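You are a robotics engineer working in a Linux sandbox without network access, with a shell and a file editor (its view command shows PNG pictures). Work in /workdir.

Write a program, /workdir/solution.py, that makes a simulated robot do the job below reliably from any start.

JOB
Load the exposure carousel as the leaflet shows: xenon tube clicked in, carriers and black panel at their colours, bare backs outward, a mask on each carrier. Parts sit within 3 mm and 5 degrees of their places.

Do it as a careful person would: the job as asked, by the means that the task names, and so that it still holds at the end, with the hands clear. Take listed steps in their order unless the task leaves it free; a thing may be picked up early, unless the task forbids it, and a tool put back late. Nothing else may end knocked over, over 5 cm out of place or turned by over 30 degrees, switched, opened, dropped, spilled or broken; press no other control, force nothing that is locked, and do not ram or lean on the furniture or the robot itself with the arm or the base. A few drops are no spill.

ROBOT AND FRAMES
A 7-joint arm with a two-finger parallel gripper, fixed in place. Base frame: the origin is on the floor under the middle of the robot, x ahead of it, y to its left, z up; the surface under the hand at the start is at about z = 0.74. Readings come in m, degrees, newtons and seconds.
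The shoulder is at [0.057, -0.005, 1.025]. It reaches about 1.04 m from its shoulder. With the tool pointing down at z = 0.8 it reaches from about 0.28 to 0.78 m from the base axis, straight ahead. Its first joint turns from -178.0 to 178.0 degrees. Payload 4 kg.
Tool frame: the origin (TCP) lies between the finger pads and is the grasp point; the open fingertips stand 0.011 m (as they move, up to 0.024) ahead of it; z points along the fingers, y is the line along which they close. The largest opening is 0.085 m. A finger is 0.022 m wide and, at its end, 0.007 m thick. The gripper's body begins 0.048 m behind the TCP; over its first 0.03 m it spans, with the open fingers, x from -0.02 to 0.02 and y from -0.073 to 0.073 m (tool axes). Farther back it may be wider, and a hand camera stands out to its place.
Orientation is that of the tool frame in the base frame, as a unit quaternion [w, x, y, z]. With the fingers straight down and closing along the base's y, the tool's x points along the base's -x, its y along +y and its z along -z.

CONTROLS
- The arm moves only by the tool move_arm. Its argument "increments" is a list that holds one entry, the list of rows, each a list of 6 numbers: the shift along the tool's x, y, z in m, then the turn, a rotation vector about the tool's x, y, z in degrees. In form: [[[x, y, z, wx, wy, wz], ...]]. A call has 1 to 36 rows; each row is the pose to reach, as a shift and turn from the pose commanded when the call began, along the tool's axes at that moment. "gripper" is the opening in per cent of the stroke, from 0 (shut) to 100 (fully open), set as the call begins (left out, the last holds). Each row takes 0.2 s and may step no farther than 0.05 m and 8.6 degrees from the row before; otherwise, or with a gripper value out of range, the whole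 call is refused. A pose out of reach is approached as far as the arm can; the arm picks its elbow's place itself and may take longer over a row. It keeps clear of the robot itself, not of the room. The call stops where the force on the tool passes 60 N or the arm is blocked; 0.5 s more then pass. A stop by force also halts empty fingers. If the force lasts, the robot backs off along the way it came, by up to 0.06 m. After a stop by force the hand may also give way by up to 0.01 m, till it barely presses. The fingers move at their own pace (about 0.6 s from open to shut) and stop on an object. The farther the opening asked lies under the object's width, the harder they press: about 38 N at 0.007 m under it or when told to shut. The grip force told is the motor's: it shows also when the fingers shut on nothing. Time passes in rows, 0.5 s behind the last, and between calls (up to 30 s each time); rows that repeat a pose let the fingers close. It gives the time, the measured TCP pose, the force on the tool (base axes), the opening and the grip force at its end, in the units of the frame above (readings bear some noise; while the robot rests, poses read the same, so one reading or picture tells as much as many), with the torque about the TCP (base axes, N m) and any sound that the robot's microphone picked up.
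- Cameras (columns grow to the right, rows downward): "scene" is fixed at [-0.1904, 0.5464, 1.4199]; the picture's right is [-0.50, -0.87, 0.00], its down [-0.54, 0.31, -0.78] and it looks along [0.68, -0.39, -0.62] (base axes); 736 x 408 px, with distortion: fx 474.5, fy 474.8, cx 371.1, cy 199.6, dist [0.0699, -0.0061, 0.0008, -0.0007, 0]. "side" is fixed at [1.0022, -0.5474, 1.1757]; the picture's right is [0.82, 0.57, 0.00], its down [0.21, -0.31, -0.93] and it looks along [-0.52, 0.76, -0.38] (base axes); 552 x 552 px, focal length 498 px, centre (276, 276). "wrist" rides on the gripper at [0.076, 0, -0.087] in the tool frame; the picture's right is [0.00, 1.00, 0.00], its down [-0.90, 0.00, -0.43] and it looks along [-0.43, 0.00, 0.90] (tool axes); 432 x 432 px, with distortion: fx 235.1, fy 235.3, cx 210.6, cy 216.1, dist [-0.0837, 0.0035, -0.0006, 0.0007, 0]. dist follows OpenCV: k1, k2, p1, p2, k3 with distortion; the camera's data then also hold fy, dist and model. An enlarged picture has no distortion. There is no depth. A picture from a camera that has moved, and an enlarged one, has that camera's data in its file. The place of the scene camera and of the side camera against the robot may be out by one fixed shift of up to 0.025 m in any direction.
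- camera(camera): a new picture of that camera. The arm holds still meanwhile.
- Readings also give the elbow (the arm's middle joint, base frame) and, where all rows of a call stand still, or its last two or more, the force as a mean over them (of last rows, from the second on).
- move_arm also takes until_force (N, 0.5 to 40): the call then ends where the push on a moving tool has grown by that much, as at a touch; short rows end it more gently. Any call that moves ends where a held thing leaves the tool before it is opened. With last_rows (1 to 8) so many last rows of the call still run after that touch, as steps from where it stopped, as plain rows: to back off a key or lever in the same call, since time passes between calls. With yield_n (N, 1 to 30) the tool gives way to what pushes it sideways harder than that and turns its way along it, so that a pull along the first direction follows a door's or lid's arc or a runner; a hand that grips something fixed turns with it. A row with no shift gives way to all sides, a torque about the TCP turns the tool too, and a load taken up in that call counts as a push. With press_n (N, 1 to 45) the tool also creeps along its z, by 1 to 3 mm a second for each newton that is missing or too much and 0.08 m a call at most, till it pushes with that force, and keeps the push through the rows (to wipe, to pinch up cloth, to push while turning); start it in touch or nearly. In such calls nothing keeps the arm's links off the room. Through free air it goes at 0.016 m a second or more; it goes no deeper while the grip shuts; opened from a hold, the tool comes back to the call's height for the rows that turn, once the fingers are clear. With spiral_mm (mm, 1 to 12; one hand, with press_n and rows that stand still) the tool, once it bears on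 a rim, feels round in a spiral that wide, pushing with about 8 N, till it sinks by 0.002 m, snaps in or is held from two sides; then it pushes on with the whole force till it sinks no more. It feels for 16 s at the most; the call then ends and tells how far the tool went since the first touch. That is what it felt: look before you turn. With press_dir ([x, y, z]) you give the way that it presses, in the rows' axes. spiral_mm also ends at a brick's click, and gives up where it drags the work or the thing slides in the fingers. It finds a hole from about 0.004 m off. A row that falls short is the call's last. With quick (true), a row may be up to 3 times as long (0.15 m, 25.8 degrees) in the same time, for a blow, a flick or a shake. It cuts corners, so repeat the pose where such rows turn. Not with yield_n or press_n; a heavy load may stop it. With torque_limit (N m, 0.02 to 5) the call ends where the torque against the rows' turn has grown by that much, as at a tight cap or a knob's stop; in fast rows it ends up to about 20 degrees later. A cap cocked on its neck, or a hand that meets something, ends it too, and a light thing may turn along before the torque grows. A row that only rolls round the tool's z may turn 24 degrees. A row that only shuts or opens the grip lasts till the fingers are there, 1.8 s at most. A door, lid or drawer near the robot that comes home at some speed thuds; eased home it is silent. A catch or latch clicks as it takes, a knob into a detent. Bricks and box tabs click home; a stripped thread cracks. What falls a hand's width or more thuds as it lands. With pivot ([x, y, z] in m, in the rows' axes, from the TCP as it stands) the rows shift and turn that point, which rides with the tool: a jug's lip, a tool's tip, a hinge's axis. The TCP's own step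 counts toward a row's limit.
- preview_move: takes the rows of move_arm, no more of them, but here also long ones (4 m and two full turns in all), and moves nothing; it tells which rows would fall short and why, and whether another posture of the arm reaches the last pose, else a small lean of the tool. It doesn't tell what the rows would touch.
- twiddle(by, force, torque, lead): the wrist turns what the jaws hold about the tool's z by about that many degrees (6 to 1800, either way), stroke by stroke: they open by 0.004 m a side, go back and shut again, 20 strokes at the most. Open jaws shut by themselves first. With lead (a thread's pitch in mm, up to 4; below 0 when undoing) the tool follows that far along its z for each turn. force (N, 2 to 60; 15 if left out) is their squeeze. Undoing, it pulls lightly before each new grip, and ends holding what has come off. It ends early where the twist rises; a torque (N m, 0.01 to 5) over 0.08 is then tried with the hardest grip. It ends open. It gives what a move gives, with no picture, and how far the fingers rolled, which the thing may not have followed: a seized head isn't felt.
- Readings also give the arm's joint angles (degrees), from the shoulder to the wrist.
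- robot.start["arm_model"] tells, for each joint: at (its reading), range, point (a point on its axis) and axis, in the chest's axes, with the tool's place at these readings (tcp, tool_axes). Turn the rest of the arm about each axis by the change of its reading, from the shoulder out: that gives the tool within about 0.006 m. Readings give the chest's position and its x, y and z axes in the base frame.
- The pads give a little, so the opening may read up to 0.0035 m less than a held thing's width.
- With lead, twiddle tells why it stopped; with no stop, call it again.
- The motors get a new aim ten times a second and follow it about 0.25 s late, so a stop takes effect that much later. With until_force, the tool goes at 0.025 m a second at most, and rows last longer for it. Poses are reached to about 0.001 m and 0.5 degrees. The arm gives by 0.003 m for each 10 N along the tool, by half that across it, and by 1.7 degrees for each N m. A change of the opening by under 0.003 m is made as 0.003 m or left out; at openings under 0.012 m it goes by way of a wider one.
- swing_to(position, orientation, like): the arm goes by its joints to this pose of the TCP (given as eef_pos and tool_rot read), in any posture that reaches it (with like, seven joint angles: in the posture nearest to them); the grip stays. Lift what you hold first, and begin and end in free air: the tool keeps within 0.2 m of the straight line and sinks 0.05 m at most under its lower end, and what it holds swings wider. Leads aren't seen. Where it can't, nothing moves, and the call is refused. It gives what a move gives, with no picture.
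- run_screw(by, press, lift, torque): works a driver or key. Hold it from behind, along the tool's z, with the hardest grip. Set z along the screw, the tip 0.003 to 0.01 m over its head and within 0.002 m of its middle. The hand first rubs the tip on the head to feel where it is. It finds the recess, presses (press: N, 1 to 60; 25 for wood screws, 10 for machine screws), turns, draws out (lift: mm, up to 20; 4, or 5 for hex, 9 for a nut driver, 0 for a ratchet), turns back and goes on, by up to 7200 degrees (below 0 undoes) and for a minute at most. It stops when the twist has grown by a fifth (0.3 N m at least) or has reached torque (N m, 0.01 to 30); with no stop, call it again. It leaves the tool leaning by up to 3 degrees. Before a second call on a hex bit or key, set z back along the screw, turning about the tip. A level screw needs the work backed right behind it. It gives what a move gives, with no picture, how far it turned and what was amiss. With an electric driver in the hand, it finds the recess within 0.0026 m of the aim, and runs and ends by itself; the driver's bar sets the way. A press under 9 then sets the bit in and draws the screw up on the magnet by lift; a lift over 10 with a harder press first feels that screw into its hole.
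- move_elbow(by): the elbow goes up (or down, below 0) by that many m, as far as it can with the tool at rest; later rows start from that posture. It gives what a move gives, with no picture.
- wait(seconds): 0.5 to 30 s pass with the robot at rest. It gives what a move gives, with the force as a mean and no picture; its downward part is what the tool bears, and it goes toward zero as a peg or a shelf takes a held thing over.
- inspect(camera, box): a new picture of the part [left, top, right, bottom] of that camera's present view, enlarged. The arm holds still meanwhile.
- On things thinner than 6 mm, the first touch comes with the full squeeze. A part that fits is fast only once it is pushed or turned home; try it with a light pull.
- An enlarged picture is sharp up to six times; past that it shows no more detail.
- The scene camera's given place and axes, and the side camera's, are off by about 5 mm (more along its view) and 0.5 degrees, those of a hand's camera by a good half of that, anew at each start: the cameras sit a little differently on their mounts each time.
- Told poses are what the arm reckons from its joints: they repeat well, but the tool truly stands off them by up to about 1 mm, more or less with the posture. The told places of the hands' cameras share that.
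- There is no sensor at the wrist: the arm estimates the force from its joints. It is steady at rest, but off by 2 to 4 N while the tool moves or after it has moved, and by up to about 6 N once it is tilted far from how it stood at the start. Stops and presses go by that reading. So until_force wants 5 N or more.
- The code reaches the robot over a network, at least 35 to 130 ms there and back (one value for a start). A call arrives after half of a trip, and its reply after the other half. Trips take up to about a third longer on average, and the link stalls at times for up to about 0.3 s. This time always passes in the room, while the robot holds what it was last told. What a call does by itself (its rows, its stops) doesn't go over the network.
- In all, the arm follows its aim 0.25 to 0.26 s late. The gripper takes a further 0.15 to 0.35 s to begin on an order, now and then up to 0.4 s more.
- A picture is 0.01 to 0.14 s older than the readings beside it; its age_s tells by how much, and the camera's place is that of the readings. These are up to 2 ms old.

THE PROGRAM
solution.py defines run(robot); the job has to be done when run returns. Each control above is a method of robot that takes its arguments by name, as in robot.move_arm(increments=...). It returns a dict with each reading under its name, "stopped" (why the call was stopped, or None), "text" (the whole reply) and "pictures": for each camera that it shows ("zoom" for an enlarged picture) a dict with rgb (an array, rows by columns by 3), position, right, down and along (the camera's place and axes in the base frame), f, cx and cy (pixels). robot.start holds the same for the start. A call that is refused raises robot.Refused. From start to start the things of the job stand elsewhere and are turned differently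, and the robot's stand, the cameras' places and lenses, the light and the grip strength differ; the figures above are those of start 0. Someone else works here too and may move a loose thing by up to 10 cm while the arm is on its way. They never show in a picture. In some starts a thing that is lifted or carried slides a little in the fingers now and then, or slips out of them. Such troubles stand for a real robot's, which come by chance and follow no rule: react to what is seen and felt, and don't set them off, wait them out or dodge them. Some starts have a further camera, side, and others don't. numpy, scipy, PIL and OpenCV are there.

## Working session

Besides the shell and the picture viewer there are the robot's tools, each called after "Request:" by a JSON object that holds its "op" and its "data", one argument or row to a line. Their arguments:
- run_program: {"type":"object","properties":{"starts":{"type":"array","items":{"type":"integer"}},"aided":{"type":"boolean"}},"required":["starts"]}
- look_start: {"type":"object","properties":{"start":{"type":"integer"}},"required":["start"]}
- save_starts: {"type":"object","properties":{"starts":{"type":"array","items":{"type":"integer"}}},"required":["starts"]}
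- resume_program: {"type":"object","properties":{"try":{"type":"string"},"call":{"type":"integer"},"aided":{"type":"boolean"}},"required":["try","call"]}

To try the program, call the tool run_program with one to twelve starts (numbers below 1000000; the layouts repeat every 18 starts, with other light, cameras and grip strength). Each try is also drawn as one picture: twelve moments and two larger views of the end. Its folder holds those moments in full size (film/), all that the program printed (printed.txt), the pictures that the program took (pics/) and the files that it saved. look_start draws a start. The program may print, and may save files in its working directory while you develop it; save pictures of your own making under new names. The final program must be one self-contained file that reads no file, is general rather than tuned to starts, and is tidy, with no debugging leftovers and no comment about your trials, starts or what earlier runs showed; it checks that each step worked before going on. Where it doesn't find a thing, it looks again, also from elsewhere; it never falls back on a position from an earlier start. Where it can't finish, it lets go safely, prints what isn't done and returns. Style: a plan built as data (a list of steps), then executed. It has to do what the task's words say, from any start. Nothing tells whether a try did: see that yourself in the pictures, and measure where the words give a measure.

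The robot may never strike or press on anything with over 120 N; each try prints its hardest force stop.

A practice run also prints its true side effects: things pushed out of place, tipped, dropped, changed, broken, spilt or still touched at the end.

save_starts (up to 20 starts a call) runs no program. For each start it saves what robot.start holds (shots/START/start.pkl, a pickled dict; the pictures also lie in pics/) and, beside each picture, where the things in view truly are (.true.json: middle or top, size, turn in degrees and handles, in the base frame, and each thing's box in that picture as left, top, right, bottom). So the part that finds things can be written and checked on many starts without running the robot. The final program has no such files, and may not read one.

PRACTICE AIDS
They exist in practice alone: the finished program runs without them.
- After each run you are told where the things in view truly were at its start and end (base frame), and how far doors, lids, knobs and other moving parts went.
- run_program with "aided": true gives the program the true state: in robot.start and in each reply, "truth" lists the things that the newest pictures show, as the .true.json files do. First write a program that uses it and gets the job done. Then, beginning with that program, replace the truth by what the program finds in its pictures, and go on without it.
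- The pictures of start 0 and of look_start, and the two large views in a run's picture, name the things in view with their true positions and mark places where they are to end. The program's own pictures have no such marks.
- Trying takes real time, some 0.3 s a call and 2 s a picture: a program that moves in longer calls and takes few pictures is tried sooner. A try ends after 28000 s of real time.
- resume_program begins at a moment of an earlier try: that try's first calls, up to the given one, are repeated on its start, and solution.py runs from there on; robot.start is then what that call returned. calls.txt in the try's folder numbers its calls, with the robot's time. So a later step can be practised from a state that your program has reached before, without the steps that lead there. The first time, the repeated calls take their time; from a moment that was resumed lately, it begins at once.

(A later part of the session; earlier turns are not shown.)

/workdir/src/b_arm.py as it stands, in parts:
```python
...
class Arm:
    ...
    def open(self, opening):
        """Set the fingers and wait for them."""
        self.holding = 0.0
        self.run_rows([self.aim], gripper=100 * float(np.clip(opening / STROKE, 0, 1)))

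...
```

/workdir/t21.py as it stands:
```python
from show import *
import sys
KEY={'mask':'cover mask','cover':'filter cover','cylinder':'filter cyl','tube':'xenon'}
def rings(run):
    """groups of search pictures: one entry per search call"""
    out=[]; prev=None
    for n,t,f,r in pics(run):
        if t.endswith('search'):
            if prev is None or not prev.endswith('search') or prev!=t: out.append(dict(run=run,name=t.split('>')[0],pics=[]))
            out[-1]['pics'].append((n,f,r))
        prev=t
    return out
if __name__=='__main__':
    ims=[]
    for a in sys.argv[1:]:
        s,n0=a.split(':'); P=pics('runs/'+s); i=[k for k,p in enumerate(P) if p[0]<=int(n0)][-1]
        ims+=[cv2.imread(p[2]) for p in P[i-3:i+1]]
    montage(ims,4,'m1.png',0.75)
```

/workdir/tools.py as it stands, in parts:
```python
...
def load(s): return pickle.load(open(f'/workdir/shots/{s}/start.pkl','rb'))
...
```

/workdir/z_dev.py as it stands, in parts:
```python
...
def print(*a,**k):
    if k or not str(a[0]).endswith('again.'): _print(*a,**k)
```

View /workdir/m1.png

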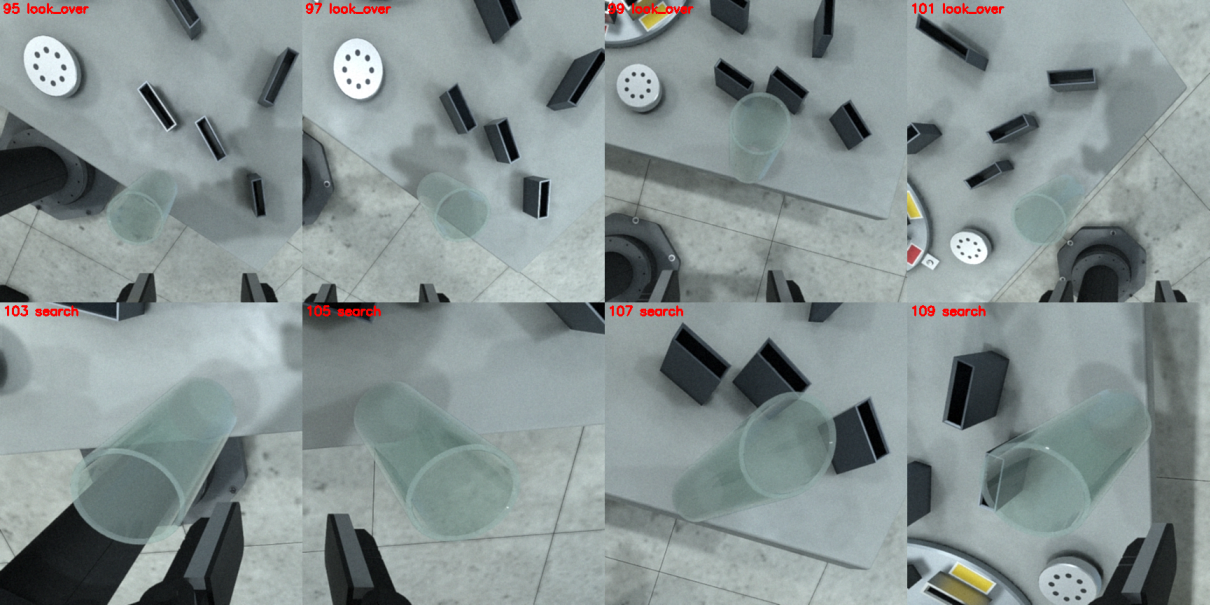

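```bash
cd /workdir; export OMP_NUM_THREADS=1 OPENBLAS_NUM_THREADS=1; timeout 560 python3 t50.py s_oth.pkl cylinder,tube,cover,mask; python3 - <<'E'
import pickle
R=pickle.load(open('/workdir/s_oth.pkl','rb'))
for k in ('cylinder','tube','cover','mask'): print(k,' '.join('%.0f(%d)'%(100*r[3],r[5]) for r in sorted(R,key=lambda r:r[3]) if r[2]==k))
E
```

```text
62 mean 0.669 cpu 6.5 far: [('012_6', 889, 'cov', 0.42, 117), ('012_6', 992, 'cov', 0.45, 302), ('012_6', 1073, 'cov', 0.43, 299), ('012_6', 1159, 'cov', 0.57, 562), ('012_6', 1191, 'cov', 0.55, 568), ('012_9', 2377, 'mas', 0.47, 243), ('012_9', 3350, 'mas', 0.36, 67), ('013_0', 140, 'cyl', 0.33, 71)]
cylinder 33(71) 54(-1) 55(0) 58(0) 67(2) 72(1) 74(1)
tube 56(1) 61(0) 65(1) 65(1) 65(1) 67(1)
cover 41(-1) 42(117) 43(299) 45(302) 55(567) 57(562) 59(1) 80(2) 81(3) 82(-1) 83(0) 85(2) 85(3) 85(1) 86(-1) 88(1) 88(-1)
mask 36(66) 47(242) 55(2) 57(-1) 61(-1) 62(-1) 64(3) 67(-1) 67(-1) 68(1) 69(1) 69(-1) 69(1) 69(0) 70(0) 70(2) 70(0) 71(0) 71(-1) 71(-1) 71(1) 71(0) 72(1) 72(1) 74(1) 74(1) 74(-1) 75(0) 75(0) 76(1) 78(-1) 78(0)
```

```bash
cd /workdir; ls; wc -l src/*.py; grep -n "sure" src/*.py | head -30
```

```text
build.sh
dev.py
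ed.py
falls.py
falls_a.pkl
falls_b.pkl
falls_c.pkl
he22.npy
he4.npy
he40.npy
lg.sh
lg2.sh
lib0.py
log.txt
m1.png
m1.py
m2.png
m2.py
m3.py
mkres.py
o1.txt
o2.txt
o3.pkl
o4.npy
old
pics
recs.py
runs
rw.sh
s_new.pkl
s_old.pkl
s_oth.pkl
shots
show.py
solution.py
sp.py
src
start0
t1.py
t10.py
t11.py
t12.py
t13.py
t14.py
t15.py
t16.py
t17.py
t18.py
t19.py
t2.py
t20.py
t21.py
t22.py
t23.py
t24.py
t25.py
t26.py
t27.py
t28.py
t29.py
t3.py
t30.py
t31.py
t32.py
t33.py
t34.py
t35.py
t36.py
t37.py
t38.py
t39.py
t4.py
t40.py
t41.py
t42.py
t43.py
t44.py
t45.py
t46.py
t47.py
t48.py
t49.py
t5.py
t50.py
t51.py
t52.py
t6.py
t7.py
t8.py
t9.py
tools.py
vis0.py
x_data.py
x_drops.py
x_hook.py
x_res.py
z_dev.py
   252 src/a_base.py
   218 src/b_arm.py
   272 src/c_eye.py
   192 src/d_parts.py
   252 src/e_find.py
   467 src/f_bench.py
   531 src/g_job.py
  2184 total
src/a_base.py:1:"""Load the exposure carousel: xenon tube, filter cylinder, cover, carriers, black panel, masks.
src/d_parts.py:111:    sure: float             # the score from which a find counts as certain
src/g_job.py:93:            if carousel is not None and self.measure_carousel(carousel):
src/g_job.py:97:    def measure_carousel(self, carousel):
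src/g_job.py:187:        bench, kind, best = self.bench, part.kind, (part.kind.sure - 0.07, None)
src/g_job.py:193:            for _, lead in [lead for lead in leads[:3] if lead[0] > kind.sure - 0.16]:
src/g_job.py:198:                if best[0] > kind.sure:
src/g_job.py:200:            if best[0] > kind.sure:
src/g_job.py:207:        """Measure the part from close by, with the hand already turned for the grip."""
src/g_job.py:271:    def measure_hold(self, grip, views):
src/g_job.py:296:        self.measure_hold(move.grip, views)
```

```bash
cd /workdir; cat src/a_base.py src/b_arm.py
```

```text
"""Load the exposure carousel: xenon tube, filter cylinder, cover, carriers, black panel, masks.

Lengths are in metres and angles in degrees. Poses are 4 x 4 matrices. A part's frame lies in the
middle of its foot, z up and x along its width; a carrier's bare back faces its +y.
"""
from contextlib import contextmanager, suppress
from dataclasses import dataclass, replace
from functools import cached_property
from itertools import combinations, islice, product

import cv2
import numpy as np
from scipy.ndimage import map_coordinates, maximum_filter
from scipy.optimize import least_squares, linear_sum_assignment
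from scipy.sparse.csgraph import dijkstra
from scipy.spatial import Delaunay, cKDTree
from scipy.spatial.transform import Rotation

TABLE_Z = 0.74
PLATE, PLATE_RADIUS = 0.010, 0.113
SLOT_RADIUS, SLOT_TOP, SLOT_HALF = 0.076, 0.016, (0.0271, 0.0086)
LABEL_OUT, LABEL_IN, LABEL_HALF = 0.105, 0.087, 0.018
SOCKET_RADIUS, SOCKET_TOP = 0.014, 0.014
RING_TOP, COVER_PLUG = 0.008, 0.008
RACK_PLACES = [(0.066 * (i - 1.5), y) for y, count in ((-0.04, 3), (0.04, 4)) for i in range(count)]
RACK_TUBE, RACK_HALF = (0.099, -0.04), (0.135, 0.060)
HEAD, FABRIC = 0.014, (0.019, 0.020, 0.1015)    # a carrier's coloured head; its fabric's half width, foot and top
LEAN = 6.0                      # how far a carrier can lean in a holder
HUES = {"red": 357, "orange": 26, "yellow": 49, "green": 130, "blue": 220, "purple": 278}
COLOURS = [*HUES, "black"]
STROKE = 0.085
TRAVEL_Z = TABLE_Z + 0.190      # the empty hand clears the loaded carousel
CARRY_Z = TABLE_Z + 0.050       # the foot of a carried part clears the masks and holders on the bench
BERTH = 0.008                   # the room left between a carried part, or the hand, and taller things
UP = np.array([0.0, 0.0, 1.0])


class Trouble(Exception):
    """A step did not go as meant."""


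class Astray(Trouble):
    """A part is not where it was taken to be."""


# ---------------------------------------------------------------- geometry

def pose(rotation=np.eye(3), position=(0, 0, 0)):
    result = np.eye(4)
    result[:3, :3], result[:3, 3] = rotation, position
    return result


def shift(x=0.0, y=0.0, z=0.0):
    return pose(position=(x, y, z))


def turn(axis, angle):
    return pose(Rotation.from_euler(axis, angle, degrees=True).as_matrix())


def standing(position, yaw=0.0):
    return shift(*position) @ turn("z", yaw)


def twist(values):
    """The pose of a small shift and rotation vector (radians)."""
    return pose(Rotation.from_rotvec(values[3:]).as_matrix(), values[:3])


def inverse(frame):
    return pose(frame[:3, :3].T, -frame[:3, :3].T @ frame[:3, 3])


def carry(frame, points):
    return np.asarray(points, float) @ frame[:3, :3].T + frame[:3, 3]


def length(vector):
    return float(np.linalg.norm(vector))


def unit(vectors):
    return vectors / (np.linalg.norm(vectors, axis=-1, keepdims=True) + 1e-12)


def wrap(angle):
    return (angle + 180.0) % 360.0 - 180.0


def bearing(vector):
    return float(np.degrees(np.arctan2(vector[1], vector[0])))


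def heading(angle):
    return np.array([np.cos(np.radians(angle)), np.sin(np.radians(angle)), 0.0])


def on_plane(points):
    """The points' places on the bench as complex numbers."""
    return np.asarray(points)[..., 0] + 1j * np.asarray(points)[..., 1]


def angle_between(a, b):
    return float(np.degrees(np.arccos(np.clip(unit(a) @ unit(b), -1, 1))))


def pointing_down(yaw, tilt=0.0):
    """Tool orientation with its camera side toward yaw and the fingers tilted to that side."""
    return turn("z", yaw) @ turn("x", 180) @ turn("y", tilt)


def slant(tool):
    return angle_between(tool[:3, 2], -UP)


def between(start, goal, step):
    """Poses on the straight way from start (left out) to goal, each within a row of the one before."""
    rotation = Rotation.from_matrix(start[:3, :3].T @ goal[:3, :3]).as_rotvec()
    way = goal[:3, 3] - start[:3, 3]
    count = int(max(1, np.ceil(length(way) / step), np.ceil(np.degrees(length(rotation)) / 8.3)))
    return [pose(start[:3, :3] @ Rotation.from_rotvec(rotation * s).as_matrix(), start[:3, 3] + way * s)
            for s in np.arange(1, count + 1) / count]


def segment(a, b, count, margin=0.1):
    """Edge samples (point, tangent) along a line."""
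    a, b = np.array(a, float), np.array(b, float)
    along = np.linspace(margin, 1 - margin, count)[:, None]
    return np.c_[a + along * (b - a), np.tile(unit(b - a), (count, 1))]


def circle(radius, z, count, centre=(0.0, 0.0)):
    a = np.arange(count) * 2 * np.pi / count
    return np.c_[centre[0] + radius * np.cos(a), centre[1] + radius * np.sin(a), np.full(count, z),
                 -np.sin(a), np.cos(a), np.zeros(count)]


def rectangle(half_x, half_y, z, count_x, count_y):
    corners = [(-half_x, -half_y, z), (half_x, -half_y, z), (half_x, half_y, z), (-half_x, half_y, z)]
    return np.vstack([segment(corners[i], corners[(i + 1) % 4], (count_x, count_y)[i % 2]) for i in range(4)])


def carry_edges(frame, edges):
    return np.c_[carry(frame, edges[:, :3]), edges[:, 3:] @ frame[:3, :3].T]


def box_edges(eye, half_x, half_y, low, high, spacing):
    """The edges of a box that show from eye."""
    bounds = np.array([[-half_x, half_x], [-half_y, half_y], [low, high]])
    facing = np.c_[eye < bounds[:, 0], eye > bounds[:, 1]]
    edges = [np.zeros((0, 6))]
    for axis, first, second in product(range(3), (0, 1), (0, 1)):
        i, j = (axis + 1) % 3, (axis + 2) % 3
        if facing[i, first] or facing[j, second]:
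            ends = np.zeros((2, 3))
            ends[:, axis], ends[:, i], ends[:, j] = bounds[axis], bounds[i, first], bounds[j, second]
            edges.append(segment(*ends, max(4, int(np.ptp(bounds[axis]) / spacing)), 0.15))
    return np.vstack(edges)


def flanks(eye, radius, low, high, count):
    """The two outline edges of a cylinder seen from eye."""
    distance = length(eye[:2])
    if distance < 1.05 * radius:
        return np.zeros((0, 6))
    spread = np.degrees(np.arccos(radius / distance))
    feet = [radius * heading(bearing(eye) + side * spread) for side in (-1, 1)]
    return np.vstack([segment(foot + [0, 0, low], foot + [0, 0, high], count) for foot in feet])


def near_half(edges, eye):
    return edges[np.sum(edges[:, :2] * (eye[:2] - edges[:, :2]), axis=1) > 0]


def lattice(half_x, half_y, spacing):
    """Points that fill a level rectangle."""
    ticks = [np.linspace(-half, half, int(2 * half / spacing) + 2) for half in (half_x, half_y)]
    return np.array(list(product(*ticks, [0.0])))


def box_shell(half_x, half_y, height, spacing=0.005):
    outline = rectangle(half_x, half_y, 0, int(2 * half_x / spacing) + 2, int(2 * half_y / spacing) + 2)[:, :3]
    outline = np.vstack([outline, [(x, y, 0) for x in (-half_x, half_x) for y in (-half_y, half_y)]])
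    return np.vstack([outline + [0, 0, z] for z in np.linspace(0, height, int(height / 0.012) + 2)])


def round_shell(radius, height, spacing=0.005):
    outline = circle(radius, 0, max(12, int(2 * np.pi * radius / spacing)))[:, :3]
    return np.vstack([outline + [0, 0, z] for z in np.linspace(0, height, int(height / 0.012) + 2)])


# ---------------------------------------------------------------- the hand's shape

CAMERA_AT = np.array([0.076, 0.0, -0.087])
CAMERA_AXES = np.array([[0.0, 1.0, 0.0], [-0.9026, 0.0, -0.4305], [-0.4305, 0.0, 0.9026]])


def fingertip(opening):
    """How far the fingertips stand ahead of the TCP."""
    return 0.0245 - 0.0565 * (1 - np.sqrt(1 - ((opening / 2 - 0.0055) / 0.0565) ** 2))


def hand_boxes(opening):
    """Boxes (low and high corner, tool frame) round the hand; the last two lie behind the lens."""
    half, tip = opening / 2, fingertip(opening)
    finger = [((-0.011, half, tip - 0.038), (0.011, half + 0.007, tip)),
              ((-0.011, half, tip - 0.038), (0.011, half + 0.014, tip - 0.006)),
              ((-0.019, half, -0.048), (0.019, min(half + 0.032, 0.073), tip - 0.038)),
              ((-0.020, 0.0, -0.062), (0.020, min(half + 0.046, 0.073), -0.048)),
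              ((-0.020, 0.0, -0.100), (0.020, 0.073, -0.062))]
    mirrored = [((low[0], -high[1], low[2]), (high[0], -low[1], high[2])) for low, high in finger]
    return np.array(finger + mirrored + [((-0.060, -0.045, -0.250), (0.040, 0.045, -0.070)),
                                         ((0.040, -0.022, -0.130), (0.105, 0.022, -0.078))])


def hand_points(opening):
    shares = np.array(list(product(np.linspace(0, 1, 5), repeat=3)))
    return np.vstack([low + shares * (high - low) for low, high in hand_boxes(opening)])


def lowest(tool, opening):
    """The height of the hand's lowest point."""
    boxes = hand_boxes(opening)
    return (carry(tool, boxes.mean(axis=1))[:, 2] - np.diff(boxes, axis=1)[:, 0] / 2 @ np.abs(tool[2, :3])).min()


def overhang(tool, opening):
    """How far a slanted hand hangs below the level of upright fingertips."""
    return max(0.0, tool[2, 3] - fingertip(0) - lowest(tool, opening))


def clearance(tool, opening, points):
    """The least distance from the hand to any of the points."""
    boxes = hand_boxes(opening)
    local = carry(inverse(tool), points)
    local = local[((local > (-0.07, -0.083, -0.26)) & (local < (0.115, 0.083, 0.035))).all(axis=1)]
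    outside = np.abs(local[:, None] - boxes.mean(axis=1)) - np.diff(boxes, axis=1)[:, 0] / 2
    gaps = np.linalg.norm(np.maximum(outside, 0), axis=2) + np.minimum(outside.max(axis=2), 0)
    return gaps.min(initial=0.01)


def hidden_by(frame, boxes, eye, points):
    """Which points have one of the boxes (given in frame) between themselves and eye."""
    back = inverse(frame)
    origin = carry(back, eye)
    rays = (carry(back, points) - origin)[:, None] + 1e-12
    a, b = (boxes[:, 0] - origin) / rays, (boxes[:, 1] - origin) / rays
    enter, leave = np.minimum(a, b).max(axis=2), np.maximum(a, b).min(axis=2)
    return ((enter < leave) & (enter < 1) & (leave > 0)).any(axis=1)


# ---------------------------------------------------------------- moving

class Arm:
    """Moves the tool to poses in the base frame."""

    def __init__(self, robot):
        self.robot = robot
        model = robot.start["arm_model"]
        joints = np.array(model["point"]) + robot.start["chest position"]
        self.shoulder = np.array([*joints[0, :2], joints[1, 2]])
        self.upper, self.fore = length(joints[3] - joints[1]), length(joints[5] - joints[3])
        self.hand = length(np.array(model["tcp"]) - model["point"][5])
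        self.holding = 0.0      # the opening at which the fingers hold a part
        self.sounds = ""
        self.read(robot.start)
        self.aim = self.tool

    def read(self, reply):
        w, x, y, z = reply["tool_rot"]
        self.tool = pose(Rotation.from_quat([x, y, z, w]).as_matrix(), reply["eef_pos"])
        self.opening, self.squeeze, self.push = reply["grip_width"], reply["gripper_force"], reply["wrist_force"][2]
        self.joints, self.elbow = np.array(reply["joint angles"]), np.array(reply["elbow"])
        self.sounds += str(reply.get("heard") or "")
        self.text = reply["text"].lower()
        if self.holding and (abs(self.opening - self.holding) > 0.004 or "left the tool" in self.text):
            self.holding, self.aim = 0.0, self.tool
            raise Trouble("it slipped out of the fingers")

    def wrist(self, tool):
        return tool[:3, 3] - self.hand * tool[:3, 2] - self.shoulder

    def posture(self, tool):
        """Joint angles for a pose with the elbow straight up, and how far the arm is stretched."""
        wrist = self.wrist(tool)
        span, azimuth = length(wrist), bearing(wrist)
        bend = np.arccos(np.clip((span ** 2 - self.upper ** 2 - self.fore ** 2) / (2 * self.upper * self.fore), -1, 1))
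        lean = np.arccos(wrist[2] / span) - np.arctan2(self.fore * np.sin(bend), self.upper + self.fore * np.cos(bend))
        forearm = np.sin(lean + bend) * heading(azimuth) + [0, 0, np.cos(lean + bend)]
        side, hinge = heading(azimuth + 90), unit(np.cross(forearm, tool[:3, 2]))
        roll = np.arctan2(-np.cross(side, hinge) @ forearm, side @ hinge)
        spin = np.arctan2(-hinge @ -tool[:3, 0], -hinge @ tool[:3, 1])
        joints = [azimuth, np.degrees(lean), 0, np.degrees(bend), np.degrees(roll),
                  angle_between(forearm, tool[:3, 2]), np.degrees(spin)]
        return np.array(joints), span

    def spare(self, tool):
        """How much reach is left at a pose; below zero it is out of easy reach."""
        joints, span = self.posture(tool)
        return min(self.upper + self.fore - 0.008 - span, span - 0.26, (114 - joints[5]) * 0.003)

    def strain(self, tool):
        """A cost that grows as a pose nears the limits of the arm, or the line where its wrist flips over."""
        spare, (azimuth, *_, roll, bend, spin) = self.spare(tool), self.posture(tool)[0]
        fold = bend * (heading(roll)[0] + abs(heading(roll)[1]) / 2)
        if spare < -0.002 or fold < 8:
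            return np.inf
        return np.maximum(0.0, [100 * (0.03 - spare), (20 - fold) / 3, (abs(spin) - 120) / 15, (abs(azimuth) - 98) / 2]).sum()

    def lifting(self, tool):
        """A cost that grows as the way up from a pose has to bend toward the shoulder."""
        return 400 * max(0.0, -self.spare(shift(z=max(0.0, TRAVEL_Z - tool[2, 3])) @ tool))

    def run_rows(self, poses, **options):
        """One call through the poses. Tells whether it got to the last one."""
        rows = []
        for goal in poses:
            step = inverse(self.aim) @ goal
            rows.append([*map(float, step[:3, 3]), *map(float, Rotation.from_matrix(step[:3, :3]).as_rotvec(True))])
        reply = self.robot.move_arm(increments=[rows], **options)
        self.read(reply)
        arrived = not reply["stopped"] and "out of reach" not in self.text
        self.aim = poses[-1] if arrived and "press_n" not in options else self.tool
        return arrived

    def follow(self, poses, step=0.048, **options):
        poses = [row for start, goal in zip([self.aim, *poses], poses) for row in between(start, goal, step)]
        return all(self.run_rows(poses[i:i + 20], **options) for i in range(0, len(poses), 20))

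    def line(self, goal, step=0.03, **options):
        """Go straight to a pose that is turned only a little from the present one."""
        return self.follow([goal], step, **options)

    def turning(self, goal):
        """The turn to a pose, the way round that the last joint allows: orientations by share, and its size.

        A slanted hand comes upright on its way through a wide turn.
        """
        start = self.aim
        spun = self.posture(start)[0]
        spun[6] = self.joints[6] + wrap(spun[6] - self.joints[6])
        wanted = self.posture(goal)[0]
        rough = wanted[6] - spun[6] + wrap(wanted[0] - spun[0])
        yaw = rough + wrap(bearing(goal[:3, 1]) - bearing(start[:3, 1]) - rough)
        rest = Rotation.from_matrix(start[:3, :3].T @ (turn("z", -yaw) @ goal)[:3, :3]).as_rotvec()

        def turned(share):
            tool = turn("z", yaw * share) @ start @ twist(np.r_[0, 0, 0, rest * share])
            righting = np.radians(slant(tool)) * min(1.0, abs(yaw) / 60 * min(share, 1 - share))
            return (twist(np.r_[0, 0, 0, unit(np.cross(tool[:3, 2], -UP)) * righting]) @ tool)[:3, :3]

        return turned, abs(yaw) + np.degrees(length(rest))

    def thread(self, corners, goal):
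        """Go from corner to corner with the TCP, turning as goal has it, if the reach allows that."""
        turned, angle = self.turning(goal)
        lengths = np.linalg.norm(np.diff(corners, axis=0), axis=1)
        progress = np.cumsum(np.r_[0, lengths]) / lengths.sum()

        def legs(shares):
            counts = np.ceil(np.maximum(lengths / 0.025, np.diff(shares) * angle / 7.5)).astype(int)
            return [[pose(turned(shares[i] + s * (shares[i + 1] - shares[i])), corners[i] + s * (corners[i + 1] - corners[i]))
                     for s in np.arange(1, count + 1) / count] for i, count in enumerate(counts) if count]

        def reach(choice):
            return min(0.0, *map(self.spare, sum(choice, [])))

        best = max((legs(progress ** power) for power in (1, 2, 5, 0.5, 0.2)), key=reach)
        return reach(best) > -0.006 and all(self.follow([self.raised(tool, 0) for tool in leg]) for leg in best)

    def sweep(self, goal):
        """Cross free air to a pose."""
        start, (turned, angle) = self.aim, self.turning(goal)
        first, last = self.wrist(start), self.wrist(goal)
        way = length(last - first) + self.hand * np.radians(angle) * max(length(start[:2, 2]), length(goal[:2, 2]))
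        count = int(max(1, np.ceil(way / 0.04), np.ceil(angle / 8)))
        poses = []
        for s in np.arange(1, count + 1) / count:
            position = self.shoulder + first + (last - first) * s + self.hand * turned(s)[:, 2]
            position[2] = start[2, 3] + (goal[2, 3] - start[2, 3]) * s
            poses.append(pose(turned(s), position))
        for _ in range(20):
            tight = [i for i, p in enumerate(poses[:-1]) if self.spare(p) < min(0, self.spare(start), self.spare(goal))]
            for i, j in product(tight, range(count - 1)):
                pull = 0.004 / len(tight) * np.sin(np.pi * (j + 1) / count) / np.sin(np.pi * (i + 1) / count)
                poses[j] = shift(*-pull * heading(bearing(self.wrist(poses[j])))) @ poses[j]
        return self.follow(poses)

    def raised(self, tool, height):
        """The pose lifted to a height, and drawn toward the shoulder as far as the reach asks."""
        lifted = shift(z=max(0.0, height - tool[2, 3])) @ tool
        inward = shift(*-0.003 * heading(bearing(self.wrist(lifted))))
        for _ in range(70):
            if self.spare(lifted) >= -0.002 or length(self.wrist(lifted)) < 0.4:
                break
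            lifted = inward @ lifted
        return lifted

    def column(self, tool, height):
        """The way up from a pose to a height: straight, as far as the reach allows."""
        step = 0.015 if self.holding else 0.025
        return [self.raised(tool, z) for z in np.linspace(tool[2, 3], height, int(np.ceil((height - tool[2, 3]) / step)) + 1)]

    def rise(self, height):
        if self.aim[2, 3] < height - 0.002:
            self.follow(self.column(self.aim, height)[1:])

    def swing(self, goal):
        """Go by the joints into the elbow-up posture at a pose."""
        x, y, z, w = Rotation.from_matrix(goal[:3, :3]).as_quat()
        like = np.clip(self.posture(goal)[0], -170, 170)
        try:
            reply = self.robot.swing_to(position=goal[:3, 3].tolist(), orientation=[float(v) for v in (w, x, y, z)],
                                        like=like.tolist())
        except self.robot.Refused:
            return False
        self.read(reply)
        self.aim = self.tool if reply["stopped"] else goal
        return not reply["stopped"]

    def lift_elbow(self):
        """Bring the elbow back over the line from the shoulder to the wrist, if it has drifted aside."""
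        if abs((self.elbow - self.shoulder) @ heading(bearing(self.wrist(self.tool)) + 90)) > 0.08:
            try:
                self.read(self.robot.move_elbow(by=0.2))
            except self.robot.Refused:
                pass

    def travel(self, goal, height=TRAVEL_Z):
        """Go to a pose with the TCP at least that high on the way across, and higher if the hand hangs below its fingertips."""
        height += max(overhang(tool, self.opening) for tool in (self.aim, goal))
        self.rise(height)
        if not self.holding:
            self.lift_elbow()
        way = self.column(goal, max(height, goal[2, 3]))[::-1]
        flipped = self.joints[5] < 0 or (abs(self.joints[2]) > 110 and not self.holding)
        if flipped or not self.sweep(way[0]):
            self.rise(height + 0.07)
            swung = self.swing(self.raised(goal, height + 0.07))
            if not ((swung or flipped) and self.sweep(way[0])):
                raise Trouble("the arm did not get across")
        self.descend(way[1:])

    def descend(self, poses):
        """Come down through the poses; among the things on the bench, slowly and ready to stop at a touch."""
        if poses and not self.follow(poses, **{"until_force": 15} if poses[-1][2, 3] < TRAVEL_Z - 0.001 else {}):
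            raise Trouble("the hand did not get down to its place")

    def settle(self, goal, point=(0, 0, 0), within=0.0004):
        """Nudge the aim until the point that rides with the tool is where the goal has it."""
        for _ in range(4):
            miss = carry(goal, point) - carry(self.tool, point)
            if self.push > 10 or (length(miss[:2]) < within and abs(miss[2]) < 2 * within):
                break
            self.run_rows([shift(*np.clip(0.8 * miss, -0.004, 0.004)) @ self.aim])

    def open(self, opening):
        """Set the fingers and wait for them."""
        self.holding = 0.0
        self.run_rows([self.aim], gripper=100 * float(np.clip(opening / STROKE, 0, 1)))

    def close_on(self, width):
        """Grip a thing of that width. Tells whether it is there."""
        self.open(width - 0.008)
        self.run_rows([self.aim] * 2)
        if self.squeeze > 8 and abs(self.opening - width) < 0.004:
            self.holding = self.opening
        return self.holding > 0
```

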